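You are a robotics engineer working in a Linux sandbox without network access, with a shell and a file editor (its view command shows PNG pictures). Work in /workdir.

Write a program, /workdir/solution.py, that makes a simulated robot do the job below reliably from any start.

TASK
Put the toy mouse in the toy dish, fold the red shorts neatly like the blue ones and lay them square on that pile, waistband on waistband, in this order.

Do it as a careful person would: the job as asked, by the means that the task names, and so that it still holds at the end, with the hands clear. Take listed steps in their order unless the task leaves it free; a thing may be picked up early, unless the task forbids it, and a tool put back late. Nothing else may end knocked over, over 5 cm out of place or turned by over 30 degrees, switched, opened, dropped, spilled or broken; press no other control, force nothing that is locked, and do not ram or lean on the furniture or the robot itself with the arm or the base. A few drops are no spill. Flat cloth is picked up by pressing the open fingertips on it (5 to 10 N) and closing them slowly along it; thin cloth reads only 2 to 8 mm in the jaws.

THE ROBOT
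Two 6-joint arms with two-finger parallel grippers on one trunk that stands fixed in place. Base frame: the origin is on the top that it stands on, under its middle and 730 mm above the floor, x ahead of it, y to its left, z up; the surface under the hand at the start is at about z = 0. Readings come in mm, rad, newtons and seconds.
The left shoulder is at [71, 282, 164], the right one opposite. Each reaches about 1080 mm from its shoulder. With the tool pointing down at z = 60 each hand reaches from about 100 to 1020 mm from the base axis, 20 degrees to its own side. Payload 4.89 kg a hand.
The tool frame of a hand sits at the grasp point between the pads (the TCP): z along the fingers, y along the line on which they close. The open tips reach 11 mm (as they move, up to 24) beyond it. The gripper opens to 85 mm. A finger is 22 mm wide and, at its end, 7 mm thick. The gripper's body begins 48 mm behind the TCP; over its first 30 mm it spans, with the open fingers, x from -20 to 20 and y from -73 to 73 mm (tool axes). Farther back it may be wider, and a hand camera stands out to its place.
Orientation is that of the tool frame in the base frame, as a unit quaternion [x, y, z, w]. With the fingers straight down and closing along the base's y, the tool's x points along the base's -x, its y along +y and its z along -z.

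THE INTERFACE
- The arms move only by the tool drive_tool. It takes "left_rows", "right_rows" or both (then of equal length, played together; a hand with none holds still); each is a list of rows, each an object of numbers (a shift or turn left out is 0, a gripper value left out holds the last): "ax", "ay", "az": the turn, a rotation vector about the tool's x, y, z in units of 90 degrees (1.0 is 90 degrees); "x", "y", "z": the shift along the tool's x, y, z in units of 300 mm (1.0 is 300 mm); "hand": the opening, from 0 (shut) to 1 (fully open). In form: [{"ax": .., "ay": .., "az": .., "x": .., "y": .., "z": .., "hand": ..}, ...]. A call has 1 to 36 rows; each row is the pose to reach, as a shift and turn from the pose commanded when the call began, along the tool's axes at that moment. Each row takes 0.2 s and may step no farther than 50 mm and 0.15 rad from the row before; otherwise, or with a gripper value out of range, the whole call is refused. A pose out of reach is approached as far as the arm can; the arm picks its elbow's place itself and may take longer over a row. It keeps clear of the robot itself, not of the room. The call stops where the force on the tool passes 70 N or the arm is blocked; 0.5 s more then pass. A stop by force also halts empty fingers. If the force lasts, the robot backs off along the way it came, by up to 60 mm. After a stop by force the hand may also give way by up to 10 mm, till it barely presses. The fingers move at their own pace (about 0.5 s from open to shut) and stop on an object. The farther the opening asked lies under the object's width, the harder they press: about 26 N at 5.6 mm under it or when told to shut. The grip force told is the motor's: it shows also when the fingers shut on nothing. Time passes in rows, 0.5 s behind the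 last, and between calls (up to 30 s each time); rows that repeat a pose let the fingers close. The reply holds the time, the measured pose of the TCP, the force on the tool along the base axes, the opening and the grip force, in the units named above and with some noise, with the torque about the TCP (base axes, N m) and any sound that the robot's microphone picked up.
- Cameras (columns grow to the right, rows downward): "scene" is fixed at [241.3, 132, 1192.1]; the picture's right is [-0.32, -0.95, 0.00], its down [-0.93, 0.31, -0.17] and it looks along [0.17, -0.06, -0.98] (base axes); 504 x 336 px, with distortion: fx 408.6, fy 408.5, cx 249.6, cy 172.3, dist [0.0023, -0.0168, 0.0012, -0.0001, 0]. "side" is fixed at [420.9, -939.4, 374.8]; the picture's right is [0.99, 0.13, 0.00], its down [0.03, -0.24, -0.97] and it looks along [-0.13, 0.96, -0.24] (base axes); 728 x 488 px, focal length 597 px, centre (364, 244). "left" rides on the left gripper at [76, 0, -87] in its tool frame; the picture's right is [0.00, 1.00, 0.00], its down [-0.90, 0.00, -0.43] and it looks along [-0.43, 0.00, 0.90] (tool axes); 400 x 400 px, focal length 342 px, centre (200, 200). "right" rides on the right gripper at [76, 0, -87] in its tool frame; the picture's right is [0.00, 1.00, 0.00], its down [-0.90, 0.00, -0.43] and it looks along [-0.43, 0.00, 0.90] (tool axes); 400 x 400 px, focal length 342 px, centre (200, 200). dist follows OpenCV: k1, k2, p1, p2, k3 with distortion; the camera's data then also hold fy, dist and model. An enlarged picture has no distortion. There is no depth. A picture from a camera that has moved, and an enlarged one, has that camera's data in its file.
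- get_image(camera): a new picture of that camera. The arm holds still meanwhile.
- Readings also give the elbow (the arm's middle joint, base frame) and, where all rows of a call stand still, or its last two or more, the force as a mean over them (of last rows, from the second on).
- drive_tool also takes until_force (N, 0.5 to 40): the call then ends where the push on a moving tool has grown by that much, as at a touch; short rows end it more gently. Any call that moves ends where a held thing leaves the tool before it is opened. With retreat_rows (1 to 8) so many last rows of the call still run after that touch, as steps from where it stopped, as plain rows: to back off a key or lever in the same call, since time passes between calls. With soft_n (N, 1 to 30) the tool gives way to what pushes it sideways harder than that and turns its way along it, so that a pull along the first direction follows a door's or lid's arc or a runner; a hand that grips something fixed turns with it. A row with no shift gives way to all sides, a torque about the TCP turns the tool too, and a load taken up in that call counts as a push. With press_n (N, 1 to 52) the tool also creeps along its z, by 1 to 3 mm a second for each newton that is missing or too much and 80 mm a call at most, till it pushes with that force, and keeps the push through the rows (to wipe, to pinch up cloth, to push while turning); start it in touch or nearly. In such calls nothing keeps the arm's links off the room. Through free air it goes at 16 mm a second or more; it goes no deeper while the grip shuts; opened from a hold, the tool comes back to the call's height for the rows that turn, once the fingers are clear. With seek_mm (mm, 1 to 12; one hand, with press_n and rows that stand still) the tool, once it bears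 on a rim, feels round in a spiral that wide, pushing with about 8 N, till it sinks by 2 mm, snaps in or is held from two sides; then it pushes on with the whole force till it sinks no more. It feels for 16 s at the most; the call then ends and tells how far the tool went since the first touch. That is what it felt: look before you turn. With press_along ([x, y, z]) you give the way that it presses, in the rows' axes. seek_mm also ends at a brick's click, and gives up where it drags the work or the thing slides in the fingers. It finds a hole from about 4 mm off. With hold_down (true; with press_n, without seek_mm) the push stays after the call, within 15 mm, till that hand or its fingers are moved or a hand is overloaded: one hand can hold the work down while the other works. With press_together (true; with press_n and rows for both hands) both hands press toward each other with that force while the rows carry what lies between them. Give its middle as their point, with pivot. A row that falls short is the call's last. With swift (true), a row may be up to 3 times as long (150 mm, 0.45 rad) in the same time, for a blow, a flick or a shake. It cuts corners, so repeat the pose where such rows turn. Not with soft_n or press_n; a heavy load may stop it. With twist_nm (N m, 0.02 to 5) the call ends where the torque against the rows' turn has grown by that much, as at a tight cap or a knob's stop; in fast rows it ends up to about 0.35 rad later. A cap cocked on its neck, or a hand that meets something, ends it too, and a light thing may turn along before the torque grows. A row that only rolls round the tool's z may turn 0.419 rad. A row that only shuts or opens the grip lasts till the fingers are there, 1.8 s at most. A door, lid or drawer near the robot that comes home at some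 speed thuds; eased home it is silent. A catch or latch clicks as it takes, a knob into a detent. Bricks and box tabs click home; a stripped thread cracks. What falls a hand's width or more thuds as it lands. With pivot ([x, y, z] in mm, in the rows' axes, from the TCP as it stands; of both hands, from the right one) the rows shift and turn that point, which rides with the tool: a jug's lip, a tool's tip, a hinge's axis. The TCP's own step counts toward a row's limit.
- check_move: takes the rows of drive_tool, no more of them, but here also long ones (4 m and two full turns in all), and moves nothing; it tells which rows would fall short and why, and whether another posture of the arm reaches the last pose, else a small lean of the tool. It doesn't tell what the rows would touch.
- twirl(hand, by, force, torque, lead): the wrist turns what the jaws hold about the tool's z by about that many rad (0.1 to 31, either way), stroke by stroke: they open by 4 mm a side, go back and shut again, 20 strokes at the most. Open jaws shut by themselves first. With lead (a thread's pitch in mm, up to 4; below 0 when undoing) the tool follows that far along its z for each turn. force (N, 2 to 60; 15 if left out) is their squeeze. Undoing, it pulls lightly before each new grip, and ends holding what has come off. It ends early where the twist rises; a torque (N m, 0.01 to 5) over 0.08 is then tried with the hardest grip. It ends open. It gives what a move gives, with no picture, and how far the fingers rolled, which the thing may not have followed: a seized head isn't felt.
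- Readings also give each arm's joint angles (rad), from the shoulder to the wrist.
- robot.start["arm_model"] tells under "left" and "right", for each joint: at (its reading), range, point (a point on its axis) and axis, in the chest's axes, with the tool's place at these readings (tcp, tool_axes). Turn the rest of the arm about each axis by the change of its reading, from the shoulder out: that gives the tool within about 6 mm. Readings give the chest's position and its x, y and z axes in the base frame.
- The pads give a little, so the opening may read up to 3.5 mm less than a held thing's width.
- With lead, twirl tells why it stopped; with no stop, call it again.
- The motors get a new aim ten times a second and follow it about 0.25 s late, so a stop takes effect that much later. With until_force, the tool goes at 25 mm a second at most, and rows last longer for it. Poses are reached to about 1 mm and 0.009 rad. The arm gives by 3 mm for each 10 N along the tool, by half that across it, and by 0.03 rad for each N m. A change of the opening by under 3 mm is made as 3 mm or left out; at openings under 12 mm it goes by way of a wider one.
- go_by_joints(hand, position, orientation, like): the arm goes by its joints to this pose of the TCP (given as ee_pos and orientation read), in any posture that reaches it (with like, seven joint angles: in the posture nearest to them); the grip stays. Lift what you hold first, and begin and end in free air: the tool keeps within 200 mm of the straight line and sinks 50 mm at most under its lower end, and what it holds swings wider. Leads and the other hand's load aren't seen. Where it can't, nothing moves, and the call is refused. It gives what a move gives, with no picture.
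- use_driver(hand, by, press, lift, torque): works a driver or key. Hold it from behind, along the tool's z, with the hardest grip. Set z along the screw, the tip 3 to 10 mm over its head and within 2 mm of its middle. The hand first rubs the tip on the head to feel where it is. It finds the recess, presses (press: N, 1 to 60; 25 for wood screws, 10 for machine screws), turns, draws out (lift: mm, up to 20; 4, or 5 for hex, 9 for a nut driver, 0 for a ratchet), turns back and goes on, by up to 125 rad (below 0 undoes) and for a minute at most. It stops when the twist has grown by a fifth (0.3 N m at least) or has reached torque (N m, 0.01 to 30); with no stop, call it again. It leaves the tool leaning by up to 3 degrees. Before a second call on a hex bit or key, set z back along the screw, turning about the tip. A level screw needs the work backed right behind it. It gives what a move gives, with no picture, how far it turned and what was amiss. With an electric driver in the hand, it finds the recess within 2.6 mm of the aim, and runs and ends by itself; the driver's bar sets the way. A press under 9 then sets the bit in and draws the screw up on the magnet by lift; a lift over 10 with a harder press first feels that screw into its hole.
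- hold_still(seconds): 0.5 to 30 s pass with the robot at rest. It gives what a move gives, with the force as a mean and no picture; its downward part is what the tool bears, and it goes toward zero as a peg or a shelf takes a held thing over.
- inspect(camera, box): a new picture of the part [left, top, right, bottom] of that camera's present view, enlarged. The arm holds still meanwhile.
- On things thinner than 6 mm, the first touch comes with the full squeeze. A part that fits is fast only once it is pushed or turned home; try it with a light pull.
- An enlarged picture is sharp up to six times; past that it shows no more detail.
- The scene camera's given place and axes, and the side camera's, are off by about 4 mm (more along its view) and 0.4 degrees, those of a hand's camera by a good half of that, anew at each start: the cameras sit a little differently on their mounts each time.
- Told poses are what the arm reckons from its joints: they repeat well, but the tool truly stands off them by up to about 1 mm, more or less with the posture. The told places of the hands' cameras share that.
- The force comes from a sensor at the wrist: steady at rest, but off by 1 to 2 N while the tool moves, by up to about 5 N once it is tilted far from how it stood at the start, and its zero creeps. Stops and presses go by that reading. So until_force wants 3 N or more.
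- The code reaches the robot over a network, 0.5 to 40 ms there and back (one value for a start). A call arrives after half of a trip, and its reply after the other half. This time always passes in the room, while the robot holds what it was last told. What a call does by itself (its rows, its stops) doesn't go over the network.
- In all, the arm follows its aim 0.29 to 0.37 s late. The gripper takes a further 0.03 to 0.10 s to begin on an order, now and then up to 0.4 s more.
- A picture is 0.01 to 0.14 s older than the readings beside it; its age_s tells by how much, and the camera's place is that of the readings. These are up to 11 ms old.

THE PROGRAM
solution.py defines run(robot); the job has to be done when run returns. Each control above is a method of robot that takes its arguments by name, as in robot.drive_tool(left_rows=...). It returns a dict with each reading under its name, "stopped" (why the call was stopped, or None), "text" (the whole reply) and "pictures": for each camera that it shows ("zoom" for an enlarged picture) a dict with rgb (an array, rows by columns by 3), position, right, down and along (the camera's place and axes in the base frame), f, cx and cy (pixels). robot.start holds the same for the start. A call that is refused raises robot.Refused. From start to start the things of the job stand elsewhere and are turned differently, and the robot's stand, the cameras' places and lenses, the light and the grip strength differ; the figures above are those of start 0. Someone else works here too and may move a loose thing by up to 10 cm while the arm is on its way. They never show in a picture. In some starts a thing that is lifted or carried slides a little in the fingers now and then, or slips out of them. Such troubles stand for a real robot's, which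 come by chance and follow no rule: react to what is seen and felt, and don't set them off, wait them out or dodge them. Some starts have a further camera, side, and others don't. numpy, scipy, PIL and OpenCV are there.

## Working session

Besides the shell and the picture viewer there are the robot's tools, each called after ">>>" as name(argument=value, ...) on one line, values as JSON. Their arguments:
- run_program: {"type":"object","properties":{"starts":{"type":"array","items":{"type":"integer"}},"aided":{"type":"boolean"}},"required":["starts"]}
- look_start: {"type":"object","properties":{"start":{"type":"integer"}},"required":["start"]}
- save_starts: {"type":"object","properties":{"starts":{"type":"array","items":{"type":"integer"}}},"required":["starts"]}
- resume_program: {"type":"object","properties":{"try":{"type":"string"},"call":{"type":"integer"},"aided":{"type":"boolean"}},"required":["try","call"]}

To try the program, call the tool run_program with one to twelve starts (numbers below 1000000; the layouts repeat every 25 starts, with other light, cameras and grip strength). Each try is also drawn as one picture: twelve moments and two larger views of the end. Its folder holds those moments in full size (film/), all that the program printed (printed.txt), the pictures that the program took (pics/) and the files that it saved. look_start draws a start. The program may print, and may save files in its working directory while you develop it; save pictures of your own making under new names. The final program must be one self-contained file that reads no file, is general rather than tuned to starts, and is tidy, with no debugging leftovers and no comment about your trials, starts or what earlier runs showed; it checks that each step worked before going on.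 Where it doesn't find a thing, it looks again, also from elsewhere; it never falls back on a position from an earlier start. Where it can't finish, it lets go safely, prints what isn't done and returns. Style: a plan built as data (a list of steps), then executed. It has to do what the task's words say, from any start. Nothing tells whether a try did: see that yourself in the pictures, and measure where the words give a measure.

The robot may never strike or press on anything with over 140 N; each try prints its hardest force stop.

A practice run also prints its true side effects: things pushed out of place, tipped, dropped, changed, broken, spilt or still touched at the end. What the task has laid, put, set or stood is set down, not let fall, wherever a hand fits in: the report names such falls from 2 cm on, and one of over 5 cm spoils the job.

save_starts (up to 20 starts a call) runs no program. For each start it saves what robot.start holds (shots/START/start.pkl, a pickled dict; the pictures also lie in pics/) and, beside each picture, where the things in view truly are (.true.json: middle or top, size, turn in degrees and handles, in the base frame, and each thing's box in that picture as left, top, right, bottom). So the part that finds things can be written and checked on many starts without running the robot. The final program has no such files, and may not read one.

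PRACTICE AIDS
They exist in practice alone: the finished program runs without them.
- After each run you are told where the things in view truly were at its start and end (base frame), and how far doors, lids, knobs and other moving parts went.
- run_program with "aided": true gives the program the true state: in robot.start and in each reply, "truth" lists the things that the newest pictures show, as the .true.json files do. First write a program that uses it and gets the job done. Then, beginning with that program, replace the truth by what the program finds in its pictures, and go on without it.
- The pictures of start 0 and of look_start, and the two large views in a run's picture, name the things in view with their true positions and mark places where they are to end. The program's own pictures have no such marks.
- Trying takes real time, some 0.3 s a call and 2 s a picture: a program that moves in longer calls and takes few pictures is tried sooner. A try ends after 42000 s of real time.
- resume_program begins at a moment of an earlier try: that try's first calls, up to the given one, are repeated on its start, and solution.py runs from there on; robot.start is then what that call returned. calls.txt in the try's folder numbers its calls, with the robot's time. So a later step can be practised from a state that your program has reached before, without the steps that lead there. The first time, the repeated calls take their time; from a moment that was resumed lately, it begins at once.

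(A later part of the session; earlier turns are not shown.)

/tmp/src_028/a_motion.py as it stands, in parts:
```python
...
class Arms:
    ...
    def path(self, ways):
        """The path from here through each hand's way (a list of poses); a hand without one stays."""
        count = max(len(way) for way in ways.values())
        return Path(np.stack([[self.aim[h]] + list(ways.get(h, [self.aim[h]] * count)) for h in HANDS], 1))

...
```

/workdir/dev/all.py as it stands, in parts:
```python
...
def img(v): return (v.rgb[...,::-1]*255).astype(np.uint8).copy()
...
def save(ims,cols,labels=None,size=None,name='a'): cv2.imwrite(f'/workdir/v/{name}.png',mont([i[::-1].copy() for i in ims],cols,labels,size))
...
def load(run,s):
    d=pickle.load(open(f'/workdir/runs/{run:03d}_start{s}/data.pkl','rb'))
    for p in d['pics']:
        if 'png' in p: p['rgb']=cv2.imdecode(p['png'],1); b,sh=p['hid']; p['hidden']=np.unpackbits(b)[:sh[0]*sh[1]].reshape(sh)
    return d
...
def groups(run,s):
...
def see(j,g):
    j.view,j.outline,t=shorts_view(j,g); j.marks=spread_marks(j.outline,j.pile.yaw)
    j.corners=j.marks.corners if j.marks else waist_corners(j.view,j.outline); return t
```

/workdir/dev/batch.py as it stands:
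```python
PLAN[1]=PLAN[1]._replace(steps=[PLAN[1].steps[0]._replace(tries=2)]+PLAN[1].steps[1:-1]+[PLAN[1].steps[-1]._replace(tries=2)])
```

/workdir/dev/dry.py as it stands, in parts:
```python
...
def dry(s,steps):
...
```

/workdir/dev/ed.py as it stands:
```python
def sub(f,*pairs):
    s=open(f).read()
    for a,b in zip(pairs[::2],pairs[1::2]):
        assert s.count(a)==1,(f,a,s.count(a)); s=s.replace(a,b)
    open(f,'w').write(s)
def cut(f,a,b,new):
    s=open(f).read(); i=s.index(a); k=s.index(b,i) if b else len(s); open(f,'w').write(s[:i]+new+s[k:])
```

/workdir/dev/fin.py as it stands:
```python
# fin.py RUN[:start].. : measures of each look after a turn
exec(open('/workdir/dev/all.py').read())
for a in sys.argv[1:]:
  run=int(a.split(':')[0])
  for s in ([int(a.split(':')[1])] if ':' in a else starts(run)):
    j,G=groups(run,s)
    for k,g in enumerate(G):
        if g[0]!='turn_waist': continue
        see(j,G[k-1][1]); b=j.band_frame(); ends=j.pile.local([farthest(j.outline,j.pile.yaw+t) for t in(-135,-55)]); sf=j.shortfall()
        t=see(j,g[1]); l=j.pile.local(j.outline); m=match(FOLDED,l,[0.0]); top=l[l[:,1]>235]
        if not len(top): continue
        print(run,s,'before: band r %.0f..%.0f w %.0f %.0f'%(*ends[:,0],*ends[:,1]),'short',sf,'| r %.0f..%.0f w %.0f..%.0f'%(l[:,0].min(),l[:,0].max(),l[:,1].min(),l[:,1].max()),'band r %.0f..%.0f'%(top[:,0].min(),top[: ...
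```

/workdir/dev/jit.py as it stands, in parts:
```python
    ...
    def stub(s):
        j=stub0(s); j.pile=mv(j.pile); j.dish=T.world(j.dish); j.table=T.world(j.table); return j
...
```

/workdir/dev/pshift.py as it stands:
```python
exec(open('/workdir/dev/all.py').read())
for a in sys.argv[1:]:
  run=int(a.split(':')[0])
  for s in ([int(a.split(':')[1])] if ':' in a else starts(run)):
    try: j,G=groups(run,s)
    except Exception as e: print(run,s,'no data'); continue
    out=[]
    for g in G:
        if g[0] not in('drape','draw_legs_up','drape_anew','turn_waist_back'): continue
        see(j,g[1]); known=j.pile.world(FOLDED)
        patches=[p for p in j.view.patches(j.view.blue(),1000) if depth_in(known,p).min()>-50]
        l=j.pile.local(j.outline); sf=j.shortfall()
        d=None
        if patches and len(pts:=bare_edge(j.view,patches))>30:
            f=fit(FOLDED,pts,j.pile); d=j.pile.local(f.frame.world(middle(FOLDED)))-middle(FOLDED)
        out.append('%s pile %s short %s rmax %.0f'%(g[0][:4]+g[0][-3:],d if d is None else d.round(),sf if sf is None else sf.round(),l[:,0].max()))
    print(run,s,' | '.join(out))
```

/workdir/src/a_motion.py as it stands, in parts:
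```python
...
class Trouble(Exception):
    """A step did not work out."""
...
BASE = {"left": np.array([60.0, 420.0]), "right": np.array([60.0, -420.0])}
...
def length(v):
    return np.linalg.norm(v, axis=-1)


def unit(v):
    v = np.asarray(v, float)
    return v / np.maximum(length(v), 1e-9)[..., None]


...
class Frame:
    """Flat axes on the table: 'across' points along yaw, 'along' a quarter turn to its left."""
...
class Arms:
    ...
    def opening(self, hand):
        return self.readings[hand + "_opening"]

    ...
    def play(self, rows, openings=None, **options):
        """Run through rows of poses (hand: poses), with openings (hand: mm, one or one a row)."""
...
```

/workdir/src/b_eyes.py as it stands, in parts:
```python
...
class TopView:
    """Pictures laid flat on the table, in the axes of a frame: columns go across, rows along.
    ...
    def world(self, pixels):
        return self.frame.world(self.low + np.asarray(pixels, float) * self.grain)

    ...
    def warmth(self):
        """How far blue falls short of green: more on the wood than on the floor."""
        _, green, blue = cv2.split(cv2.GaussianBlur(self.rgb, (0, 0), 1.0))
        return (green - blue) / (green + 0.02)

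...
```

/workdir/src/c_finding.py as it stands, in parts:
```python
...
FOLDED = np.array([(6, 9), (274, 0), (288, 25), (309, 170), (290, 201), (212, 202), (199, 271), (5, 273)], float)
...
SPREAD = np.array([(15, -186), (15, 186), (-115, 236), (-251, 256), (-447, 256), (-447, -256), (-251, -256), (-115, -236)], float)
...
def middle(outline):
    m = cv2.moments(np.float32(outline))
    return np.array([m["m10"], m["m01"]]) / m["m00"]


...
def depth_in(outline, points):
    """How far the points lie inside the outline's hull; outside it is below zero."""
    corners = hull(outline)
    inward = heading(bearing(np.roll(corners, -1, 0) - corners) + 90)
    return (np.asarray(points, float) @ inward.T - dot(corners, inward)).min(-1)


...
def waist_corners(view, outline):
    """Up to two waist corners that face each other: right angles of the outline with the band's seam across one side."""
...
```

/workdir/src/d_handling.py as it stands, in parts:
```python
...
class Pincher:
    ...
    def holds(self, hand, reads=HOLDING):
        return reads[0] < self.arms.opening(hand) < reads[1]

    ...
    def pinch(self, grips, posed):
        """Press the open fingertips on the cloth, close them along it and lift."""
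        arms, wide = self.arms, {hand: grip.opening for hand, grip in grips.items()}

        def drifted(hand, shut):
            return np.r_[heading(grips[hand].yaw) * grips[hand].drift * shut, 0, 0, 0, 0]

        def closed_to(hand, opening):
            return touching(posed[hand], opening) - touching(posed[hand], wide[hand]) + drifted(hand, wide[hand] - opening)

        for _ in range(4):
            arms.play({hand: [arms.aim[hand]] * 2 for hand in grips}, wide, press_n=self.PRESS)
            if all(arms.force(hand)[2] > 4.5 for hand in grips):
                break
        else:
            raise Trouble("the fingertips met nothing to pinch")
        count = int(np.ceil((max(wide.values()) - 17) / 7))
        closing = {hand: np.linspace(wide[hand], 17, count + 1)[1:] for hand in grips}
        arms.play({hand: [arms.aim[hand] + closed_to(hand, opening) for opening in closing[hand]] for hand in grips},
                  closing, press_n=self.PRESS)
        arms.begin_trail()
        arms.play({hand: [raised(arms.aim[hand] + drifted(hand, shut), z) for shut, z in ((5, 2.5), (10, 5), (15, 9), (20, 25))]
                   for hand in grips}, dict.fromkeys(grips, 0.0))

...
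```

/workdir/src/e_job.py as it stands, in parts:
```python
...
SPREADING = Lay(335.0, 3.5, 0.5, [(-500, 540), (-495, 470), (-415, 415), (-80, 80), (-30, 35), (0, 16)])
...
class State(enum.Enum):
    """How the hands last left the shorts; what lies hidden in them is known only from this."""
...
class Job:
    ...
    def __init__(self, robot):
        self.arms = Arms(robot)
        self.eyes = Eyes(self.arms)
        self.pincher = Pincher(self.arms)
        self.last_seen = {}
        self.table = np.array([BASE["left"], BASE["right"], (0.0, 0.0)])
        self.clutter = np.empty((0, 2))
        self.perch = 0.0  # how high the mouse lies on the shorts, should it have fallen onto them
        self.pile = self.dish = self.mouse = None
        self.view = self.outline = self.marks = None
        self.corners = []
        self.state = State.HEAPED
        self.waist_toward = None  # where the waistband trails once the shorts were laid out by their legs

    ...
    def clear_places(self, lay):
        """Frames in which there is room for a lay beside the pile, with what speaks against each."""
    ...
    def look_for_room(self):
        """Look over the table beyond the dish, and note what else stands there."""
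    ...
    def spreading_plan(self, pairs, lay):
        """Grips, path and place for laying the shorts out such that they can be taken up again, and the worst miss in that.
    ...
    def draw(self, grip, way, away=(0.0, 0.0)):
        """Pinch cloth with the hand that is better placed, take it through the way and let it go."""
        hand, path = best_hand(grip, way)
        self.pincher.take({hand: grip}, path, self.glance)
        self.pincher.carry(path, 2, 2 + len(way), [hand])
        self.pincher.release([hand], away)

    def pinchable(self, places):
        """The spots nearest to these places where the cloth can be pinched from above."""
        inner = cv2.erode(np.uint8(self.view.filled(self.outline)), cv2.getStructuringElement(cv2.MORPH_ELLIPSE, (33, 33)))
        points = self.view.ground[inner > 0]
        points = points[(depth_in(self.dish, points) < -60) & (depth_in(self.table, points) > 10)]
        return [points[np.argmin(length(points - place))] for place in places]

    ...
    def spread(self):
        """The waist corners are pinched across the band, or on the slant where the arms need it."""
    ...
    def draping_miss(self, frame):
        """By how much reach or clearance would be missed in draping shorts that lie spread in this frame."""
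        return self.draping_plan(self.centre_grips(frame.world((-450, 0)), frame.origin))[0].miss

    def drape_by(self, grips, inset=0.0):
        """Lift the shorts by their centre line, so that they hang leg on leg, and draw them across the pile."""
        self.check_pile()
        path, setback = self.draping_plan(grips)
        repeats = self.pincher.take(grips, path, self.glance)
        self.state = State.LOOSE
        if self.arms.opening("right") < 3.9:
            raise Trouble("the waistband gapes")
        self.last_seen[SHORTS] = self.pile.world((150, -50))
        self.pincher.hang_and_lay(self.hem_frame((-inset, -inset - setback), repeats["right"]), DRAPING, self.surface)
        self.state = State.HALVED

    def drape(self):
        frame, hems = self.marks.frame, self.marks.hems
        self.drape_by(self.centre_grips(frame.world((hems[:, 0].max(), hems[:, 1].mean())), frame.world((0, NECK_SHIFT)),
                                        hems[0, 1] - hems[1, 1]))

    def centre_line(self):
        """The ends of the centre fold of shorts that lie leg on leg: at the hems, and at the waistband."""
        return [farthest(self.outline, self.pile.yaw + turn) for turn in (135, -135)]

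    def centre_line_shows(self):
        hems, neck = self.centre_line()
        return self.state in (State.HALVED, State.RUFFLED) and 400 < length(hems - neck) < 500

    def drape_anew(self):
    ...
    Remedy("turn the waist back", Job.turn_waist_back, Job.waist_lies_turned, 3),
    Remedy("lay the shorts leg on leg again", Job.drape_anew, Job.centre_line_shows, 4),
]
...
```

```bash
cd /workdir && python3 - <<'E'
import sys; sys.path.insert(0,'dev')
from ed import *
sub('src/e_job.py',
'''        points = points[(depth_in(self.dish, points) < -60) & (depth_in(self.table, points) > 10)]
''','''        level = np.abs(depth_in(self.pile.world(FOLDED), points) + 5) > 40
        points = points[level & (depth_in(self.dish, points) < -60) & (depth_in(self.table, points) > 10)]
''',
'''        if self.arms.opening("right") < 3.9:
            raise Trouble("the waistband gapes")
''','''        if self.arms.opening("right") < 3.9 or not self.pincher.holds("left", grips["left"].reads):
            raise Trouble("a layer was left out of the pinch")
''',
'''                                        hems[0, 1] - hems[1, 1]))
''','''                                        hems[0, 1] - hems[1, 1]))
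        self.pile_before = self.pile
''',
'''    def centre_line_shows(self):
        hems, neck = self.centre_line()
        return self.state in (State.HALVED, State.RUFFLED) and 400 < length(hems - neck) < 500
''','''    def may_drape_anew(self):
        """Whether the whole centre fold shows, and pinching on the pile has not begun to shift that."""
        hems, neck = self.centre_line()
        return (self.state in (State.HALVED, State.RUFFLED) and 400 < length(hems - neck) < 500
                and length(self.pile.world(FOLDED) - self.pile_before.world(FOLDED)).mean() < 20)
''','Job.centre_line_shows, 4)','Job.may_drape_anew, 3)',
'''        self.pile = self.dish = self.mouse = None
''','''        self.pile = self.dish = self.mouse = None
        self.pile_before = None  # where the pile lay as the shorts were laid on it
''')
sub('src/d_handling.py','''        for _ in range(4):
            arms.play({hand: [arms.aim[hand]] * 2''','''        for _ in range(9):
            arms.play({hand: [arms.aim[hand]] * 2''')
E
dev/full.sh x < dev/batch.py | tail -1
```

```text
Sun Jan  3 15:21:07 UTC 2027
```

>>> run_program(starts=[216,241,266,202,227,212,219,221,246,200,201,213], aided=true)

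```text
start 216: the program ran to its end; ended at 271 s after 164 calls; force stops 0; side effects: none; picture: runs/064_start216/film.png
truly, at the start (base frame, mm): toy mouse middle [631.0, 322.0, 45.0], turned 87.0 degrees; toy dish top [251.0, -274.0, 4.0], turned 11.0 degrees; red shorts middle [253.0, 138.0, 34.0], its own corners (two of the hem, then the upper outer ends) [[282.0, 101.0, 1.0], [357.0, 207.0, 1.0], [276.0, 273.0, 5.0], [162.0, 175.0, 2.0]], the middle of its top edge [286.0, 210.0, 1.0], 18% lying open; folded blue shorts middle [598.0, 348.0, 24.0], turned -37.0 degrees; folded blue shorts middle [595.0, 329.0, 8.0], turned -40.0 degrees
truly, at the end (base frame, mm): toy mouse middle [249.0, -274.0, 17.0], turned -169.0 degrees; toy dish top [251.0, -274.0, 4.0], turned 11.0 degrees; red shorts middle [577.0, 344.0, 42.0], its own corners (two of the hem, then the upper outer ends) [[746.0, 323.0, 34.0], [747.0, 305.0, 41.0], [700.0, 426.0, 34.0], [676.0, 411.0, 50.0]], the middle of its top edge [563.0, 526.0, 46.0], 29% lying open
move_m uncove (l6.4) spread (l6.0 r4.1) close_ (l2.4) drape (l4.1 r7.6) (r7.1) turn_w (l4.8 r6.4) [4.8 6.0] [4.3 6.0]
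L16 r 6..310 w -1..266 t271
real 2474 s

start 241: the program ran to its end; ended at 285 s after 172 calls; force stops 0; side effects: none; picture: runs/064_start241/film.png
truly, at the start (base frame, mm): toy mouse middle [631.0, 322.0, 45.0], turned 87.0 degrees; toy dish top [251.0, -274.0, 4.0], turned 11.0 degrees; red shorts middle [253.0, 138.0, 34.0], its own corners (two of the hem, then the upper outer ends) [[282.0, 101.0, 1.0], [357.0, 207.0, 1.0], [276.0, 273.0, 5.0], [162.0, 175.0, 2.0]], the middle of its top edge [286.0, 210.0, 1.0], 18% lying open; folded blue shorts middle [598.0, 348.0, 24.0], turned -37.0 degrees; folded blue shorts middle [595.0, 329.0, 8.0], turned -40.0 degrees
truly, at the end (base frame, mm): toy mouse middle [247.0, -272.0, 17.0], turned -169.0 degrees; toy dish top [251.0, -274.0, 4.0], turned 11.0 degrees; red shorts middle [575.0, 342.0, 41.0], its own corners (two of the hem, then the upper outer ends) [[739.0, 318.0, 35.0], [746.0, 287.0, 37.0], [704.0, 427.0, 34.0], [684.0, 411.0, 49.0]], the middle of its top edge [563.0, 521.0, 49.0], 30% lying open
move_m uncove (l3.2) spread (l6.0 r3.6) close_ (l2.3) drape (l4.0 r4.4) (r4.8) (r5.2) turn_w (l6.0 r4.4) [5.2 4.4] [5.2 4.4]
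L16 r 0..322 w -2..277 t285
real 2618 s

start 266: the program ran to its end; ended at 260 s after 149 calls; force stops 0; side effects: none; picture: runs/064_start266/film.png
truly, at the start (base frame, mm): toy mouse middle [631.0, 322.0, 45.0], turned 87.0 degrees; toy dish top [251.0, -274.0, 4.0], turned 11.0 degrees; red shorts middle [253.0, 138.0, 34.0], its own corners (two of the hem, then the upper outer ends) [[282.0, 101.0, 1.0], [357.0, 207.0, 1.0], [276.0, 273.0, 5.0], [162.0, 175.0, 2.0]], the middle of its top edge [286.0, 210.0, 1.0], 18% lying open; folded blue shorts middle [598.0, 348.0, 24.0], turned -37.0 degrees; folded blue shorts middle [595.0, 329.0, 8.0], turned -40.0 degrees; toy dish middle [251.0, -274.0, 15.0], turned 11.0 degrees
truly, at the end (base frame, mm): toy mouse middle [251.0, -278.0, 17.0], turned -168.0 degrees; toy dish top [251.0, -274.0, 4.0], turned 11.0 degrees; red shorts middle [573.0, 345.0, 43.0], its own corners (two of the hem, then the upper outer ends) [[726.0, 339.0, 35.0], [744.0, 306.0, 44.0], [694.0, 421.0, 33.0], [662.0, 406.0, 55.0]], the middle of its top edge [560.0, 527.0, 47.0], 29% lying open
Could not turn the waist over onto the legs: a move ended short (stopped in row 3 (left hand): the held thing left the tool; the commanded pose is now the measured one).
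move_m uncove (l2.9) spread (l6.5 r3.6) close_ (l2.9) drape (l4.0 r6.0) turn_w (l6.5 r7.6) [6.5 7.2] [6.5 6.8]
L16 r 2..307 w -3..269 t259
real 1954 s

start 202: the program ran to its end; ended at 271 s after 161 calls; force stops 0; side effects: none; picture: runs/064_start202/film.png
truly, at the start (base frame, mm): toy mouse middle [659.0, 310.0, 45.0], turned 81.0 degrees; toy dish top [103.0, -188.0, 4.0], turned 58.0 degrees; red shorts middle [276.0, 151.0, 34.0], its own corners (two of the hem, then the upper outer ends) [[299.0, 111.0, 1.0], [388.0, 206.0, 1.0], [316.0, 281.0, 5.0], [191.0, 199.0, 2.0]], the middle of its top edge [317.0, 217.0, 1.0], 18% lying open; folded blue shorts middle [630.0, 338.0, 24.0], turned -43.0 degrees; folded blue shorts middle [627.0, 316.0, 8.0], turned -45.0 degrees
truly, at the end (base frame, mm): toy mouse middle [98.0, -189.0, 17.0], turned -122.0 degrees; toy dish top [103.0, -188.0, 4.0], turned 58.0 degrees; red shorts middle [605.0, 331.0, 42.0], its own corners (two of the hem, then the upper outer ends) [[764.0, 281.0, 34.0], [762.0, 272.0, 49.0], [732.0, 399.0, 33.0], [709.0, 394.0, 52.0]], the middle of its top edge [614.0, 517.0, 46.0], 29% lying open
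move_m uncove (l3.3) spread (l4.3 r4.0) close_ (l2.3) drape (l4.0 r7.6) (r5.6) turn_w (l5.0 r6.3) [5.0 6.3] [5.0 6.3]
L2 r 2..313 w -1..275 t270
real 2488 s

start 227: the program ran to its end; ended at 298 s after 179 calls; force stops 0; side effects: none; picture: runs/064_start227/film.png
truly, at the start (base frame, mm): toy mouse middle [659.0, 310.0, 45.0], turned 81.0 degrees; toy dish top [103.0, -188.0, 4.0], turned 58.0 degrees; red shorts middle [276.0, 151.0, 34.0], its own corners (two of the hem, then the upper outer ends) [[299.0, 111.0, 1.0], [388.0, 206.0, 1.0], [316.0, 281.0, 5.0], [191.0, 199.0, 2.0]], the middle of its top edge [317.0, 217.0, 1.0], 18% lying open; folded blue shorts middle [630.0, 338.0, 24.0], turned -43.0 degrees; folded blue shorts middle [627.0, 316.0, 8.0], turned -45.0 degrees
truly, at the end (base frame, mm): toy mouse middle [98.0, -192.0, 17.0], turned -122.0 degrees; toy dish top [103.0, -188.0, 4.0], turned 58.0 degrees; red shorts middle [613.0, 338.0, 42.0], its own corners (two of the hem, then the upper outer ends) [[775.0, 285.0, 34.0], [770.0, 279.0, 47.0], [746.0, 401.0, 34.0], [715.0, 402.0, 53.0]], the middle of its top edge [626.0, 522.0, 47.0], 29% lying open
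move_m uncove (l3.6) spread (l4.5 r3.6) close_ (l2.5) drape (l3.9 r7.6) (r8.4) (r7.3) turn_w (l6.4 r6.4) [7.3 6.4] [6.7 6.4]
L2 r 7..318 w 0..277 t298
real 2606 s

start 212: the program ran to its end; ended at 278 s after 173 calls; force stops 0; side effects: none; picture: runs/064_start212/film.png
truly, at the start (base frame, mm): toy mouse middle [760.0, 404.0, 45.0], turned 79.0 degrees; toy dish top [253.0, -184.0, 4.0], turned 52.0 degrees; red shorts middle [456.0, 170.0, 34.0], its own corners (two of the hem, then the upper outer ends) [[481.0, 130.0, 1.0], [566.0, 229.0, 1.0], [490.0, 301.0, 5.0], [368.0, 214.0, 2.0]], the middle of its top edge [494.0, 238.0, 1.0], 18% lying open; folded blue shorts middle [731.0, 434.0, 24.0], turned -45.0 degrees; folded blue shorts middle [728.0, 410.0, 8.0], turned -47.0 degrees
truly, at the end (base frame, mm): toy mouse middle [249.0, -184.0, 17.0], turned -130.0 degrees; toy dish top [253.0, -184.0, 4.0], turned 52.0 degrees; red shorts middle [702.0, 434.0, 43.0], its own corners (two of the hem, then the upper outer ends) [[862.0, 399.0, 40.0], [868.0, 354.0, 43.0], [835.0, 503.0, 34.0], [784.0, 494.0, 54.0]], the middle of its top edge [689.0, 611.0, 47.0], 29% lying open
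move_m uncove (l6.8) spread (l4.8 r8.0) close_ (l2.5) drape (l4.0 r3.2) (r4.0) (r4.0) turn_w (l8.0 r6.1) [5.1 6.1] [5.1 6.1]
L12 r -3..322 w 4..278 t278
real 2446 s

start 219: the program ran to its end; ended at 302 s after 175 calls; force stops 0; side effects: none; picture: runs/064_start219/film.png
truly, at the start (base frame, mm): toy mouse middle [594.0, 383.0, 45.0], turned 130.0 degrees; toy dish top [566.0, -476.0, 4.0], turned 53.0 degrees; red shorts middle [393.0, -12.0, 34.0], its own corners (two of the hem, then the upper outer ends) [[439.0, -16.0, 1.0], [414.0, 111.0, 1.0], [311.0, 97.0, 5.0], [304.0, -53.0, 2.0]], the middle of its top edge [363.0, 60.0, 1.0], 18% lying open; folded blue shorts middle [554.0, 379.0, 24.0], turned 6.0 degrees; folded blue shorts middle [565.0, 363.0, 8.0], turned 4.0 degrees; toy dish middle [566.0, -476.0, 15.0], turned 53.0 degrees
truly, at the end (base frame, mm): toy mouse middle [564.0, -478.0, 17.0], turned 112.0 degrees; toy dish top [566.0, -476.0, 4.0], turned 53.0 degrees; red shorts middle [542.0, 361.0, 42.0], its own corners (two of the hem, then the upper outer ends) [[667.0, 471.0, 41.0], [705.0, 435.0, 35.0], [570.0, 515.0, 31.0], [562.0, 458.0, 54.0]], the middle of its top edge [412.0, 484.0, 45.0], 30% lying open; toy dish middle [566.0, -476.0, 15.0], turned 53.0 degrees
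move_m uncove (l1.9) spread (l4.0 r3.7) close_ (l4.0) drape (l4.3 r7.8) (r7.8) (r7.1) turn_w (l6.5 r7.1) [6.5 7.1] [6.5 7.1]
L19 r 5..322 w -5..274 t302
real 2627 s

start 221: the program ran to its end; ended at 599 s after 255 calls; force stops 0; side effects: none; picture: runs/064_start221/film.png
truly, at the start (base frame, mm): toy mouse middle [503.0, 955.0, 45.0], turned 127.0 degrees; toy dish top [512.0, 166.0, 4.0], turned 119.0 degrees; red shorts middle [368.0, 549.0, 34.0], its own corners (two of the hem, then the upper outer ends) [[414.0, 542.0, 1.0], [395.0, 670.0, 1.0], [292.0, 661.0, 5.0], [276.0, 512.0, 2.0]], the middle of its top edge [342.0, 623.0, 1.0], 18% lying open; folded blue shorts middle [462.0, 954.0, 24.0], turned 3.0 degrees; folded blue shorts middle [475.0, 936.0, 8.0], turned 0.0 degrees; toy dish middle [512.0, 166.0, 15.0], turned 119.0 degrees
truly, at the end (base frame, mm): toy mouse middle [510.0, 170.0, 17.0], turned -61.0 degrees; toy dish top [512.0, 166.0, 4.0], turned 119.0 degrees; red shorts middle [425.0, 772.0, 23.0], its own corners (two of the hem, then the upper outer ends) [[560.0, 1001.0, 34.0], [591.0, 983.0, 39.0], [328.0, 643.0, 36.0], [419.0, 571.0, 10.0]], the middle of its top edge [288.0, 573.0, 15.0], 45% lying open; label feeder middle [384.0, -510.0, 40.0], turned 90.0 degrees; treat box middle [552.0, -555.0, 18.0], turned 93.0 degrees; toy fish middle [553.0, -465.0, 13.0], turned 175.0 degrees; catnip tin middle [655.0, -555.0, 20.0], turned 90.0 degrees
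Could not lay the shorts leg on leg again: the arms cannot make that move with the shorts.
Could not lay the shorts leg on leg again: the arms cannot make that move with the shorts.
Could not lay the shorts leg on leg again: the arms cannot make that move with the shorts.
Could not bring both waist corners into view: no clear way for the arms.
Could not bring both waist corners into view: no clear way for the arms.
Stopped: it did not work to bring both waist corners into view.
Not done: fold the red shorts onto the pile.
Not done: check that the mouse has stayed in the dish.
move_m uncove (l3.5) spread (l2.9 r3.2) close_ (l2.9) drape (l4.3 r7.2) draw_lup (l4.9) turn_w (l5.5) turn_w_b (l4.1) drape_ drape_ drape_ shake_ shake_
L21 r -27..301 w -263..198 t598
real 3323 s

start 246: the program ran to its end; ended at 533 s after 169 calls; force stops 0; side effects: none; picture: runs/064_start246/film.png
truly, at the start (base frame, mm): toy mouse middle [503.0, 955.0, 45.0], turned 127.0 degrees; toy dish top [512.0, 166.0, 4.0], turned 119.0 degrees; red shorts middle [368.0, 549.0, 34.0], its own corners (two of the hem, then the upper outer ends) [[414.0, 542.0, 1.0], [395.0, 670.0, 1.0], [292.0, 661.0, 5.0], [276.0, 512.0, 2.0]], the middle of its top edge [342.0, 623.0, 1.0], 18% lying open; toy dish middle [512.0, 166.0, 15.0], turned 119.0 degrees; folded blue shorts middle [462.0, 954.0, 24.0], turned 3.0 degrees; folded blue shorts middle [475.0, 936.0, 8.0], turned 0.0 degrees
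truly, at the end (base frame, mm): toy mouse middle [514.0, 163.0, 17.0], turned -61.0 degrees; toy dish top [512.0, 166.0, 4.0], turned 119.0 degrees; red shorts middle [519.0, 707.0, 33.0], its own corners (two of the hem, then the upper outer ends) [[628.0, 771.0, 2.0], [450.0, 806.0, 17.0], [663.0, 720.0, 44.0], [592.0, 699.0, 3.0]], the middle of its top edge [544.0, 601.0, 3.0], 23% lying open; label feeder middle [384.0, -510.0, 40.0], turned 90.0 degrees; treat box middle [552.0, -555.0, 18.0], turned 93.0 degrees; toy fish middle [553.0, -465.0, 13.0], turned 175.0 degrees; catnip tin middle [655.0, -555.0, 20.0], turned 90.0 degrees
Could not spread the shorts by their waistband: a move ended short (out of reach).
Could not bring both waist corners into view: a move ended short (stopped in row 17 (right hand): the held thing left the tool; the commanded pose is now the measured one).
Could not bring both waist corners into view: the shorts had to be brought within both hands' reach first.
Stopped: it did not work to bring both waist corners into view.
Not done: fold the red shorts onto the pile.
Not done: check that the mouse has stayed in the dish.
move_m uncove (l3.2) spread (l4.1 r3.2) spread (l6.0 r5.2) shake_ (l3.2 r3.2) shake_ (l2.4)
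L21 r 5..357 w -222..35 t533
real 3143 s

start 200: the program ran to its end; ended at 276 s after 166 calls; force stops 0; side effects: none; picture: runs/064_start200/film.png
truly, at the start (base frame, mm): toy mouse middle [810.0, 319.0, 45.0], turned 82.0 degrees; toy dish top [243.0, -255.0, 4.0], turned 23.0 degrees; red shorts middle [377.0, 170.0, 34.0], its own corners (two of the hem, then the upper outer ends) [[398.0, 128.0, 1.0], [492.0, 218.0, 1.0], [425.0, 297.0, 5.0], [295.0, 224.0, 2.0]], the middle of its top edge [422.0, 234.0, 1.0], 18% lying open; folded blue shorts middle [780.0, 346.0, 24.0], turned -41.0 degrees; folded blue shorts middle [776.0, 325.0, 8.0], turned -44.0 degrees
truly, at the end (base frame, mm): toy mouse middle [241.0, -253.0, 17.0], turned -162.0 degrees; toy dish top [244.0, -255.0, 4.0], turned 23.0 degrees; red shorts middle [755.0, 340.0, 42.0], its own corners (two of the hem, then the upper outer ends) [[921.0, 307.0, 34.0], [919.0, 283.0, 38.0], [879.0, 405.0, 34.0], [849.0, 392.0, 52.0]], the middle of its top edge [752.0, 521.0, 44.0], 29% lying open
move_m uncove (l5.2) spread (l4.4 r8.8) close_ (l2.8) drape (l3.6 r7.6) (r6.0) turn_w (l5.2 r7.2) [5.2 7.2] [5.2 6.8]
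L0 r 4..314 w 0..268 t276
real 2433 s

start 201: the program ran to its end; ended at 280 s after 166 calls; force stops 0; side effects: none; picture: runs/064_start201/film.png
truly, at the start (base frame, mm): toy mouse middle [751.0, 363.0, 45.0], turned 87.0 degrees; toy dish top [285.0, -269.0, 4.0], turned 5.0 degrees; red shorts middle [343.0, 192.0, 34.0], its own corners (two of the hem, then the upper outer ends) [[355.0, 147.0, 1.0], [466.0, 216.0, 1.0], [416.0, 307.0, 5.0], [273.0, 261.0, 2.0]], the middle of its top edge [400.0, 245.0, 1.0], 18% lying open; folded blue shorts middle [719.0, 389.0, 24.0], turned -37.0 degrees; folded blue shorts middle [716.0, 370.0, 8.0], turned -40.0 degrees; toy dish middle [285.0, -269.0, 15.0], turned 5.0 degrees
truly, at the end (base frame, mm): toy mouse middle [285.0, -264.0, 17.0], turned -160.0 degrees; toy dish top [285.0, -269.0, 4.0], turned 5.0 degrees; red shorts middle [690.0, 384.0, 42.0], its own corners (two of the hem, then the upper outer ends) [[867.0, 355.0, 36.0], [852.0, 337.0, 42.0], [811.0, 475.0, 34.0], [791.0, 450.0, 54.0]], the middle of its top edge [671.0, 557.0, 44.0], 30% lying open
move_m uncove (l3.2) spread (l4.4 r4.1) close_ (l2.4) drape (l3.6 r4.8) (r6.0) turn_w (l4.1 r6.0) [4.1 6.0] [3.6 6.0]
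L13 r 0..310 w -2..270 t279
real 2381 s

start 213: the program ran to its end; ended at 265 s after 154 calls; force stops 0; side effects: none; picture: runs/064_start213/film.png
truly, at the start (base frame, mm): toy mouse middle [733.0, 312.0, 45.0], turned 75.0 degrees; toy dish top [205.0, -232.0, 4.0], turned 19.0 degrees; red shorts middle [334.0, 111.0, 34.0], its own corners (two of the hem, then the upper outer ends) [[369.0, 80.0, 1.0], [424.0, 198.0, 1.0], [332.0, 247.0, 5.0], [238.0, 131.0, 2.0]], the middle of its top edge [353.0, 187.0, 1.0], 18% lying open; folded blue shorts middle [707.0, 344.0, 24.0], turned -49.0 degrees; folded blue shorts middle [697.0, 324.0, 8.0], turned -52.0 degrees
truly, at the end (base frame, mm): toy mouse middle [201.0, -235.0, 17.0], turned -161.0 degrees; toy dish top [205.0, -232.0, 4.0], turned 19.0 degrees; red shorts middle [683.0, 344.0, 42.0], its own corners (two of the hem, then the upper outer ends) [[844.0, 281.0, 34.0], [840.0, 266.0, 46.0], [818.0, 405.0, 34.0], [793.0, 397.0, 48.0]], the middle of its top edge [692.0, 529.0, 45.0], 30% lying open
move_m uncove (l2.8) spread (l4.7 r7.1) close_ (l1.9) drape (l3.7 r5.3) turn_w (l4.3 r4.7) [4.3 4.3] [4.3 4.0]
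L13 r 1..314 w 5..278 t265
real 2107 s
```

```bash
cd /workdir; FROM=2 TO=9 PX=300 python3 dev/last.py 5 64:221 64:246; python3 dev/fin.py 64:221 64:266 64:212 63:146; python3 dev/pshift.py 64:221; awk '/STEP spread/{f++} f>=1' runs/064_start246/log.txt | grep -v "look\|picture\|enlarged\|^red\|pinch<\|approach" | head -24 | cut -c1-260
```

```text
64 221 before: band r 24..213 w -250 -263 short [-0.6  5.3] | r 16..310 w -27..253 band r 65..219 in 38 crease 0.29 top 96
64 266 before: band r 14..193 w -259 -264 short [1.5 4.3] | r 3..308 w -4..269 band r 9..195 in 11 crease 0.01 top 70
64 212 before: band r 8..179 w -242 -253 short [-11.6  -4. ] | r -4..322 w 4..278 band r -1..187 in 24 crease 0.03 top 70
63 146 before: band r 41..226 w -246 -228 short [ -5.9 -18. ] | r 0..320 w 1..279 band r 0..197 in 11 crease 0.00 top 74
64 221 drapape pile [  6. -18.] short [ -5. 171.] rmax 313 | draw_up pile [ 4. -6.] short [-1.  5.] rmax 305 | turnack pile [ 1. -2.] short None rmax 297 | drapnew pile [-0. -6.] short None rmax 297 | drapnew pile [-0. -6.] short None rmax 297 | drapnew pile [ 0. -6.] short None rmax 298
STEP spread
61 t154.9(493) travel<take<lay_out  | l [296, 641, 108, 152, -11, -7] F[ 0.2 -0.1  0.5] o42.4 | r [286, 507, 109, 28, -27, 24] F[-1.3 -0.5  0.5] o42.0
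70 t169.5(765) hang_and_lay<lay_out<spread  | l [270, 650, 537, 178, -7, -1] F[ 0.  -0.3 -1.9] o3.6 | r [263, 472, 536, -3, -24, 53] F[-0.3 -1.4 -1.5] o3.2
71 t172.5(801) widen<tauten<hang_and_lay  | l [272, 710, 537, 178, -6, 14] F[-0.7 -0.2 -1.5] o3.6 | r [261, 412, 536, -2, -25, 49] F[-0.3 -0.9 -0.8] o3.2
72 t173.6(815) widen<tauten<hang_and_lay  | l [272, 715, 537, 178, -5, 14] F[-0.8 -0.1 -1.3] o3.6 | r [260, 407, 536, -3, -24, 45] F[-0.5 -0.3 -1.5] o3.2
73 t174.6(828) widen<tauten<hang_and_lay  | l [273, 720, 537, 178, -4, 15] F[-0.9 -1.7 -1.1] o3.6 | r [261, 401, 536, -2, -23, 42] F[-0.2  1.3 -0.8] o3.2
74 t175.5(841) widen<tauten<hang_and_lay  | l [273, 723, 537, 178, -4, 16] F[-1.7 -3.6 -1.5] o3.6 | r [260, 400, 535, -2, -23, 41] F[-0.3  3.3 -0.4] o3.2
75 t181.7(931) hang_and_lay<lay_out<spread  | l [673, 703, 16, -177, -2, 6] F[-1.6 -3.6  0.2] o3.6 | r [687, 380, 16, 3, 10, 28] F[-0.6  2.4  1.6] o3.2
RELEASE ('left', 'right') [3.6, 3.2] span 325
76 t183.2(954) grip<release<release  | l [673, 705, 16, -177, -1, 5] F[-0.1 -0.3 -0.2] o31.6 | r [686, 380, 16, 3, 10, 29] F[ 1.2 -1.4  0. ] o32.1
77 t184.6(968) release<release<hang_and_lay  | l [673, 704, 87, -177, -1, 5] F[-0.2  0.8 -1.3] o31.6 | r [688, 378, 85, 2, 11, 29] F[ 0.5 -1.6 -0.7] o32.1
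STEP spread
87 t263.3(1188) travel<take<lay_out  | l [678, 707, 110, -179, 0, 0] F[-0.1 -0.5 -0.6] o42.0 | r [681, 377, 110, 1, 15, 25] F[ 0.7 -1.3 -0.8] o42.0
96 t276.1(1388) hang_and_lay<lay_out<spread  | l [554, 696, 537, -179, 0, 0] F[ 0.8 -0.5 -1.8] o6.0 | r [560, 382, 535, 1, 18, 52] F[ 1.2 -2.1 -2.3] o5.2
97 t277.1(1403) widen<tauten<hang_and_lay  | l [555, 702, 537, -179, 0, 0] F[ 0.8 -1.3 -2.2] o6.0 | r [561, 377, 535, 1, 18, 51] F[ 1.3 -1.5 -2. ] o5.2
98 t278.1(1420) widen<tauten<hang_and_lay  | l [555, 707, 537, -179, 0, 0] F[ 1.  -2.8 -1.2] o6.0 | r [561, 372, 536, 1, 17, 50] F[ 0.9 -0.1 -1.8] o5.2
99 t279.6(1444) widen<tauten<hang_and_lay  | l [554, 710, 537, -179, 0, 0] F[ 0.8 -0.5 -2. ] o6.0 | r [562, 369, 536, 1, 17, 50] F[ 1.4 -1.7 -1.8] o3.2
100 t280.6(1457) widen<tauten<hang_and_lay  | l [554, 715, 537, -179, 0, 0] F[ 0.1 -1.6 -2.7] o6.0 | r [561, 364, 536, 1, 17, 49] F[ 0.9 -0.2 -1.9] o3.2
101 t281.5(1471) widen<tauten<hang_and_lay  | l [554, 719, 536, -179, 0, 0] F[ 0.7 -6.9 -2.6] o6.0 | r [561, 360, 536, 1, 17, 48] F[ 0.7  3.7 -1.7] o3.2
102 t285.6(1536) hang_and_lay<lay_out<spread  | l [260, 704, 538, -178, -11, 7] F[ 0.5 -4.8 -0.8] o6.0 | r [273, 345, 537, 2, -16, 33] F[-0.1  3.1 -0.8] o3.2
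TEXT time_s: 285.6 left_ee_pos: [264.9, 700.9, 561.6] left_orientation: [0.717, -0.688, -0.11, 0.026] left_ft_force: [0.5, -4.8, -0.8] left_moment: [-0.1, -0.03, 0.03] left_opening: 6.0 left_grasp_force: 21.7 left_joint angles: [-1.173, -0.227, 0.0, 1.215, 1.0
103 t293.5(1678) put_back<carry_out  | l [657, 705, 247, -179, 0, 1] F[ 0.1 -1.1 -1.3] o5.6 | r [661, 382, 247, 1, 10, 37] F[ 0.4 -1.8 -0.6] o3.2
104 t297.2(1764) put_back<carry_out  | l [676, 713, 41, -179, 0, 1] F[0.1 0.  0. ] o5.6 | r [679, 377, 47, 1, 4, 29] F[ 0.6 -1.3  0.2] o3.2
105 t300.1(1838) put_back<carry_out stopped in row 9 (left hand): the force on the tool changed  | l [676, 712, 18, -179, 0, 1] F[ 0.1 -1.5  1.8] o6.0 | r [680, 377, 19, 1, 4, 29] F[ 0.8 -1.1  0.9] o3.2
```

View /workdir/v/a.png

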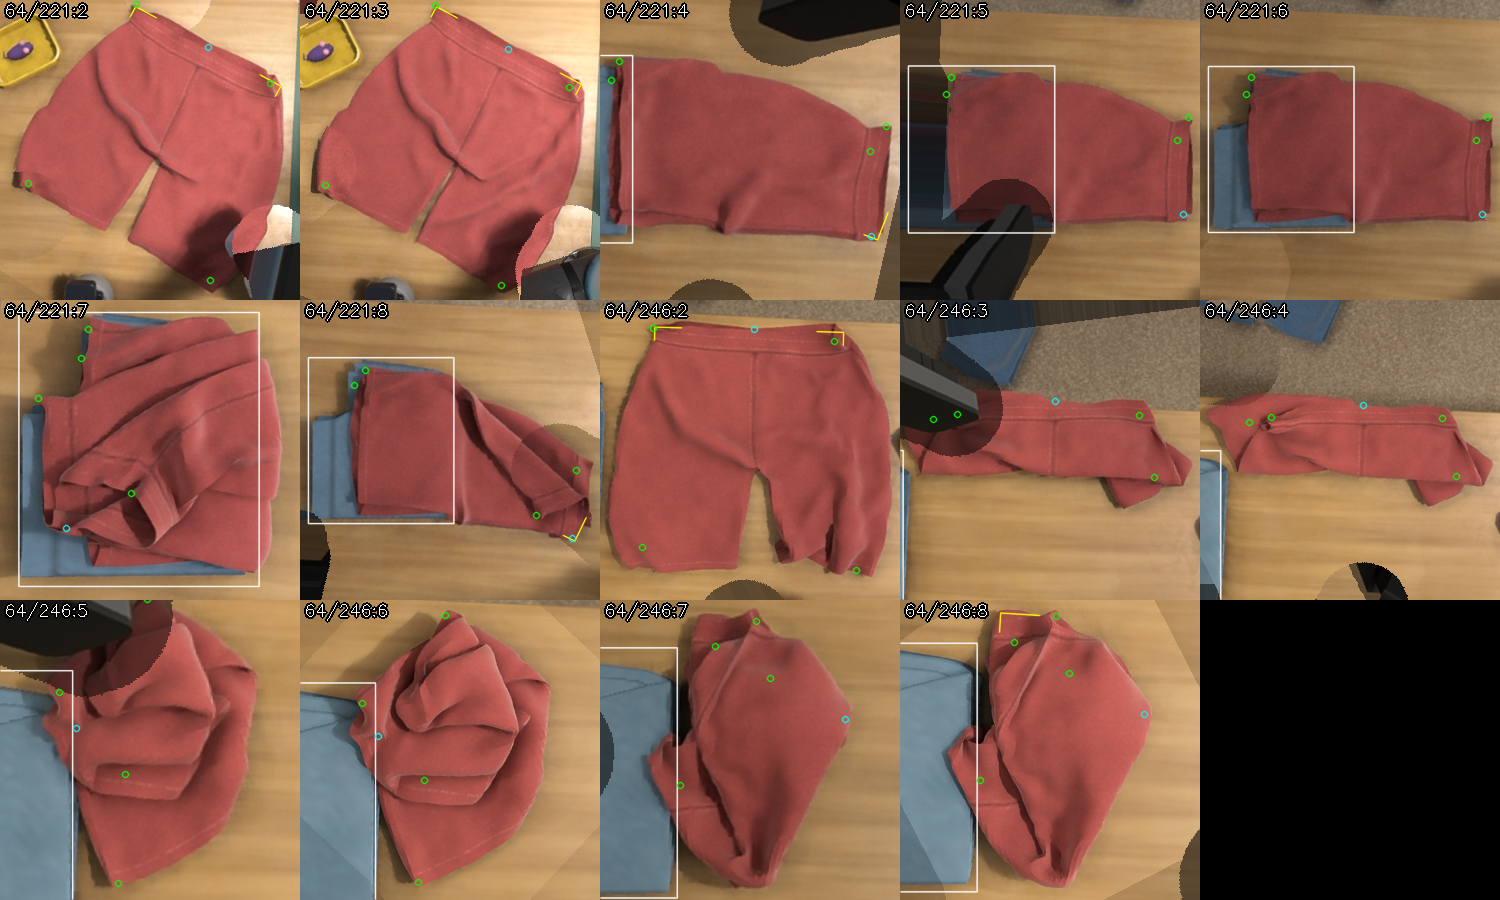

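```bash
cd /workdir && grep TEXT runs/064_start246/log.txt | cut -c1-20; sed -n '102p' runs/064_start246/calls.txt | cut -c1-200; for d in runs/*_start{21,46,71,96,121,146}; do [ -f $d/data.pkl ] && echo $d $(tail -3 $d/printed.txt | head -2 | cut -c1-220); done | tail -12; cat > /tmp/t.py <<'E'
exec(open('/workdir/dev/dry.py').read())
ims=[];lab=[]
for run,s in((64,246),(64,221),(63,171),(63,146)):
    d=load(run,s); j=stub(21); j.table=d['table']; j.pile=Frame(*d['pile']); j.dish=d['dish']
    ps=[p for p in d['pics'] if 'look_for_room' in p['by']]
    j.eyes.look=lambda *a,**k: ps[0]
    if ps: j.look_for_room()
    j2,G=groups(run,s); see(j,G[1][1]); j.corners=waist_corners(j.view,j.outline); got=[]
    j.lay_out=lambda pairs,lay:(got.append(j.spreading_plan(pairs,lay)),0)
    j.spread(); g,p,F,m=got[0]
    im=np.zeros((260,440,3),np.uint8); px=lambda P:np.int32(np.c_[(1300-np.array(P)[:,1])/5,(1000-np.array(P)[:,0])/5])
    for c,f in j.clear_places(SPREADING)[:14]: cv2.polylines(im,[px(f.world([(0,0),(-430,0)]))],True,(90,90,90))
    for P,c in((j.table,(0,120,160)),(j.dish,(0,255,255)),(j.pile.world(FOLDED),(255,120,0)),(F.world(SPREAD),(0,0,255)),(j.outline,(80,80,255))): cv2.polylines(im,[px(P)],True,c)
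    for b in px([BASE['left'],BASE['right'],(0,0)]): cv2.circle(im,tuple(b.tolist()),14,(200,200,200))
    for b in px(j.clutter) if len(j.clutter) else []: cv2.circle(im,tuple(b.tolist()),1,(0,255,0))
    ims.append(im[::-1]); lab.append('%s m%.0f p%.0f n%d'%(s,m,p.miss,len(ps)))
    print(s,[(round(c),int(f.origin[1]),round(j.draping_miss(f))) for c,f in j.clear_places(SPREADING)[:20]])
save(ims,4,lab)
E
python3 /tmp/t.py
```

```text
TEXT time_s: 285.6 l
102 285.6 s drive_tool
runs/023_start21 dish t=8.3(6) | l [531.3 158.7 287.1 69.9 -23.8 8.7] F[-0.2 0.7 0.3] o85.3 g0.2 | r [ 432.7 -635. 359.7 45.1 -0.2 0.2] F[-0.2 1.5 0. ] o85.3 g0.1 pile t=13.1(10) | l [ 446.1 967.6 447.4 -130. 19.4 -16.4] F[-0.2 -0.3 0.7] o85.3 g0.0 | r [ 432.8 -635.1 359.6 45.1 -0.1 0. ] F[-0.1 0.9 0.4] o85.3 g0.0
runs/024_start21 trouble the jaws missed the mouse t 54.5 tries 2 pile [312.3 806.9] 2.2 mouse off [ 1.7 -11.7]
runs/044_start21 move_m open_u (l2.9) spread spread L21 r -68..263 w -375..-135 t129
runs/045_start21 Not done: fold the red shorts onto the pile. move_m
runs/046_start21 move_m move_m open_u (l2.9) spread (l5.0 r4.3) drape (l4.3 r8.3) (r6.8) open_u L21 r -66..419 w -1117..-863 t243
runs/047_start21 move_m open_u (l2.9) spread (l4.3 r3.6) close_ (l3.2) drape (l4.0 r7.6) (r5.0) draw_l (l2.5) draw_l (l2.9) L21 r 4..318 w -293..186 t310
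runs/048_start46 move_m open_u (l2.9) spread (l4.3 r2.9) close_ (r4.8) drape drape L21 r -369..215 w -1140..-594 t204
runs/054_start71 move_m open_u (l2.4) spread (l4.8 r2.9) open_u open_u open_u open_u open_u open_u open_u open_u open_u open_u open_u open_u open_u L21 r -193..60 w -563..-236 t533
runs/054_start96 move_m open_u (l4.3) spread (l4.3 r2.7) close_ (l3.5) drape (l4.7 r2.7) (r3.1) (r3.1) draw_l (l5.9) open_u (l3.1 r2.0) turn_w (l2.3) open_u open_u open_u open_u open_u open_u open_u open_u open_u open_u open_u open_u L21 r 8..309 w -16..256 t1215
runs/057_start146 move_m uncove (l4.5) spread (l6.1 r2.9) L21 r -141..56 w -461..-199 t176
runs/063_start146 move_m uncove (l3.2) spread (l3.5 r2.9) spread (l7.2 r6.7) close_ (l9.1) drape (l6.4 r5.1) draw_lup (l3.2) turn_w (l6.1) L21 r 0..320 w 0..279 t405
246 [(352, 553, 45), (361, 520, 63), (375, 590, 50), (392, 541, 82), (403, 596, 87), (410, 519, 56), (422, 579, 89), (423, 616, 101), (423, 535, 47), (445, 582, 116), (446, 580, 102), (451, 609, 55), (458, 661, 168), (460, 620, 130), (470, 676, 144), (473, 642, 163), (479, 618, 108), (482, 618, 115), (483, 577, 81), (484, 656, 129)]
221 [(207, -231, 1), (303, -224, 1), (322, -191, 2), (326, -165, 1), (330, -232, 2), (338, -271, 1), (347, -182, 1), (361, -225, 1), (364, -166, 1), (365, -291, 1), (372, -205, 1), (377, 496, 49), (378, 586, 47), (396, 556, 88), (398, -268, 1), (402, -202, 1), (408, -252, 1), (410, -200, 1), (413, 647, 90), (414, -185, 1)]
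171 [(230, -232, 1), (317, -224, 1), (332, -171, 1), (341, -166, 1), (349, -273, 1), (364, -164, 1), (366, 535, 74), (366, -210, 1), (368, 586, 53), (382, -125, 2), (384, 547, 40), (393, -244, 1), (394, -169, 1), (397, 534, 64), (404, 589, 72), (405, 609, 84), (415, 516, 70), (417, 645, 86), (419, -211, 1), (421, 530, 46)]
146 [(252, -225, 1), (337, -184, 2), (348, -178, 2), (351, 554, 46), (356, -140, 1), (371, 610, 56), (384, -203, 1), (389, 534, 38), (392, -137, 2), (398, 561, 88), (402, 597, 87), (416, 651, 88), (416, 581, 98), (421, 595, 73), (424, 631, 74), (429, -198, 1), (433, 654, 108), (440, 621, 128), (444, 581, 102), (444, -162, 1)]
```

View /workdir/v/a.png

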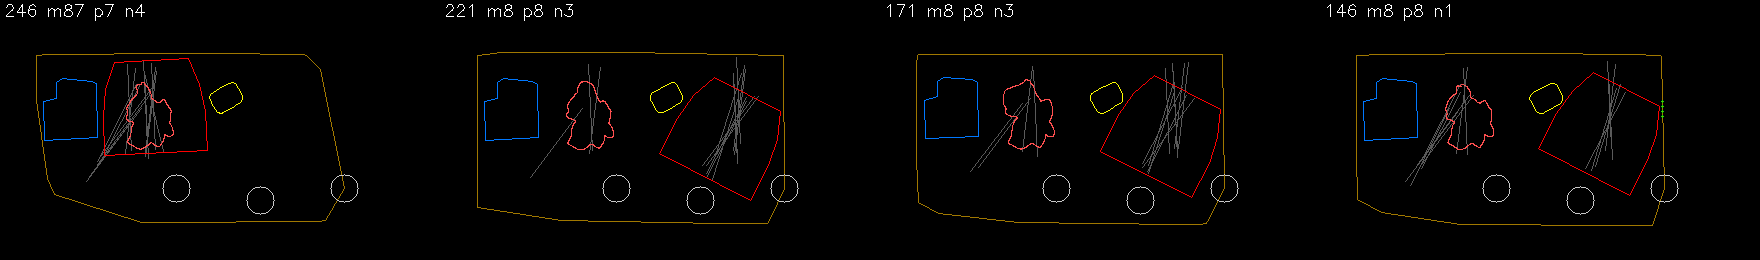

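```bash
cd /workdir && cat > /tmp/t2.py <<'E'
exec(open('/workdir/dev/dry.py').read())
ims=[];lab=[]
for run,s in((64,246),(64,221)):
    d=load(run,s); j=stub(21); j.table=d['table']; j.pile=Frame(*d['pile']); j.dish=d['dish']
    ps=[p for p in d['pics'] if 'look_for_room' in p['by']]
    spot = middle(j.dish) + 320 * unit(middle(j.dish) - j.pile.world(middle(FOLDED)))
    v=TopView(ps[:1],Frame(spot,0),420,0.0,3.0); im=img(v); draw(im,v,j.table); ims+= [im,cv2.cvtColor(np.uint8(np.clip(v.warmth()*600,0,255)),cv2.COLOR_GRAY2BGR)]
    print([(int(v.ground[k,140,1]),'%.2f %.2f %.0f'%(v.warmth()[k,140],v.value[k,140],v.hue[k,140])) for k in range(30,200,14)])
save(ims,4)
E
python3 /tmp/t2.py
```

```text
[(-480, '-0.02 0.97 183'), (-438, '0.06 0.71 155'), (-396, '0.01 1.00 52'), (-354, '0.01 1.00 52'), (-312, '0.01 1.00 41'), (-270, '0.07 1.00 59'), (-228, '0.18 1.00 41'), (-186, '0.21 1.00 33'), (-144, '0.23 1.00 29'), (-102, '0.26 0.92 31'), (-60, '0.30 0.85 32'), (-18, '0.32 0.80 33'), (23, '0.33 0.76 33')]
[(-481, '-0.05 0.90 185'), (-439, '0.08 0.66 152'), (-397, '0.04 1.00 53'), (-355, '-0.00 1.00 300'), (-313, '-0.01 1.00 299'), (-271, '0.15 1.00 42'), (-229, '0.20 1.00 32'), (-187, '0.22 0.97 30'), (-145, '0.25 0.92 31'), (-103, '0.28 0.87 32'), (-61, '0.31 0.82 32'), (-19, '0.32 0.77 32'), (22, '0.33 0.75 33')]
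```

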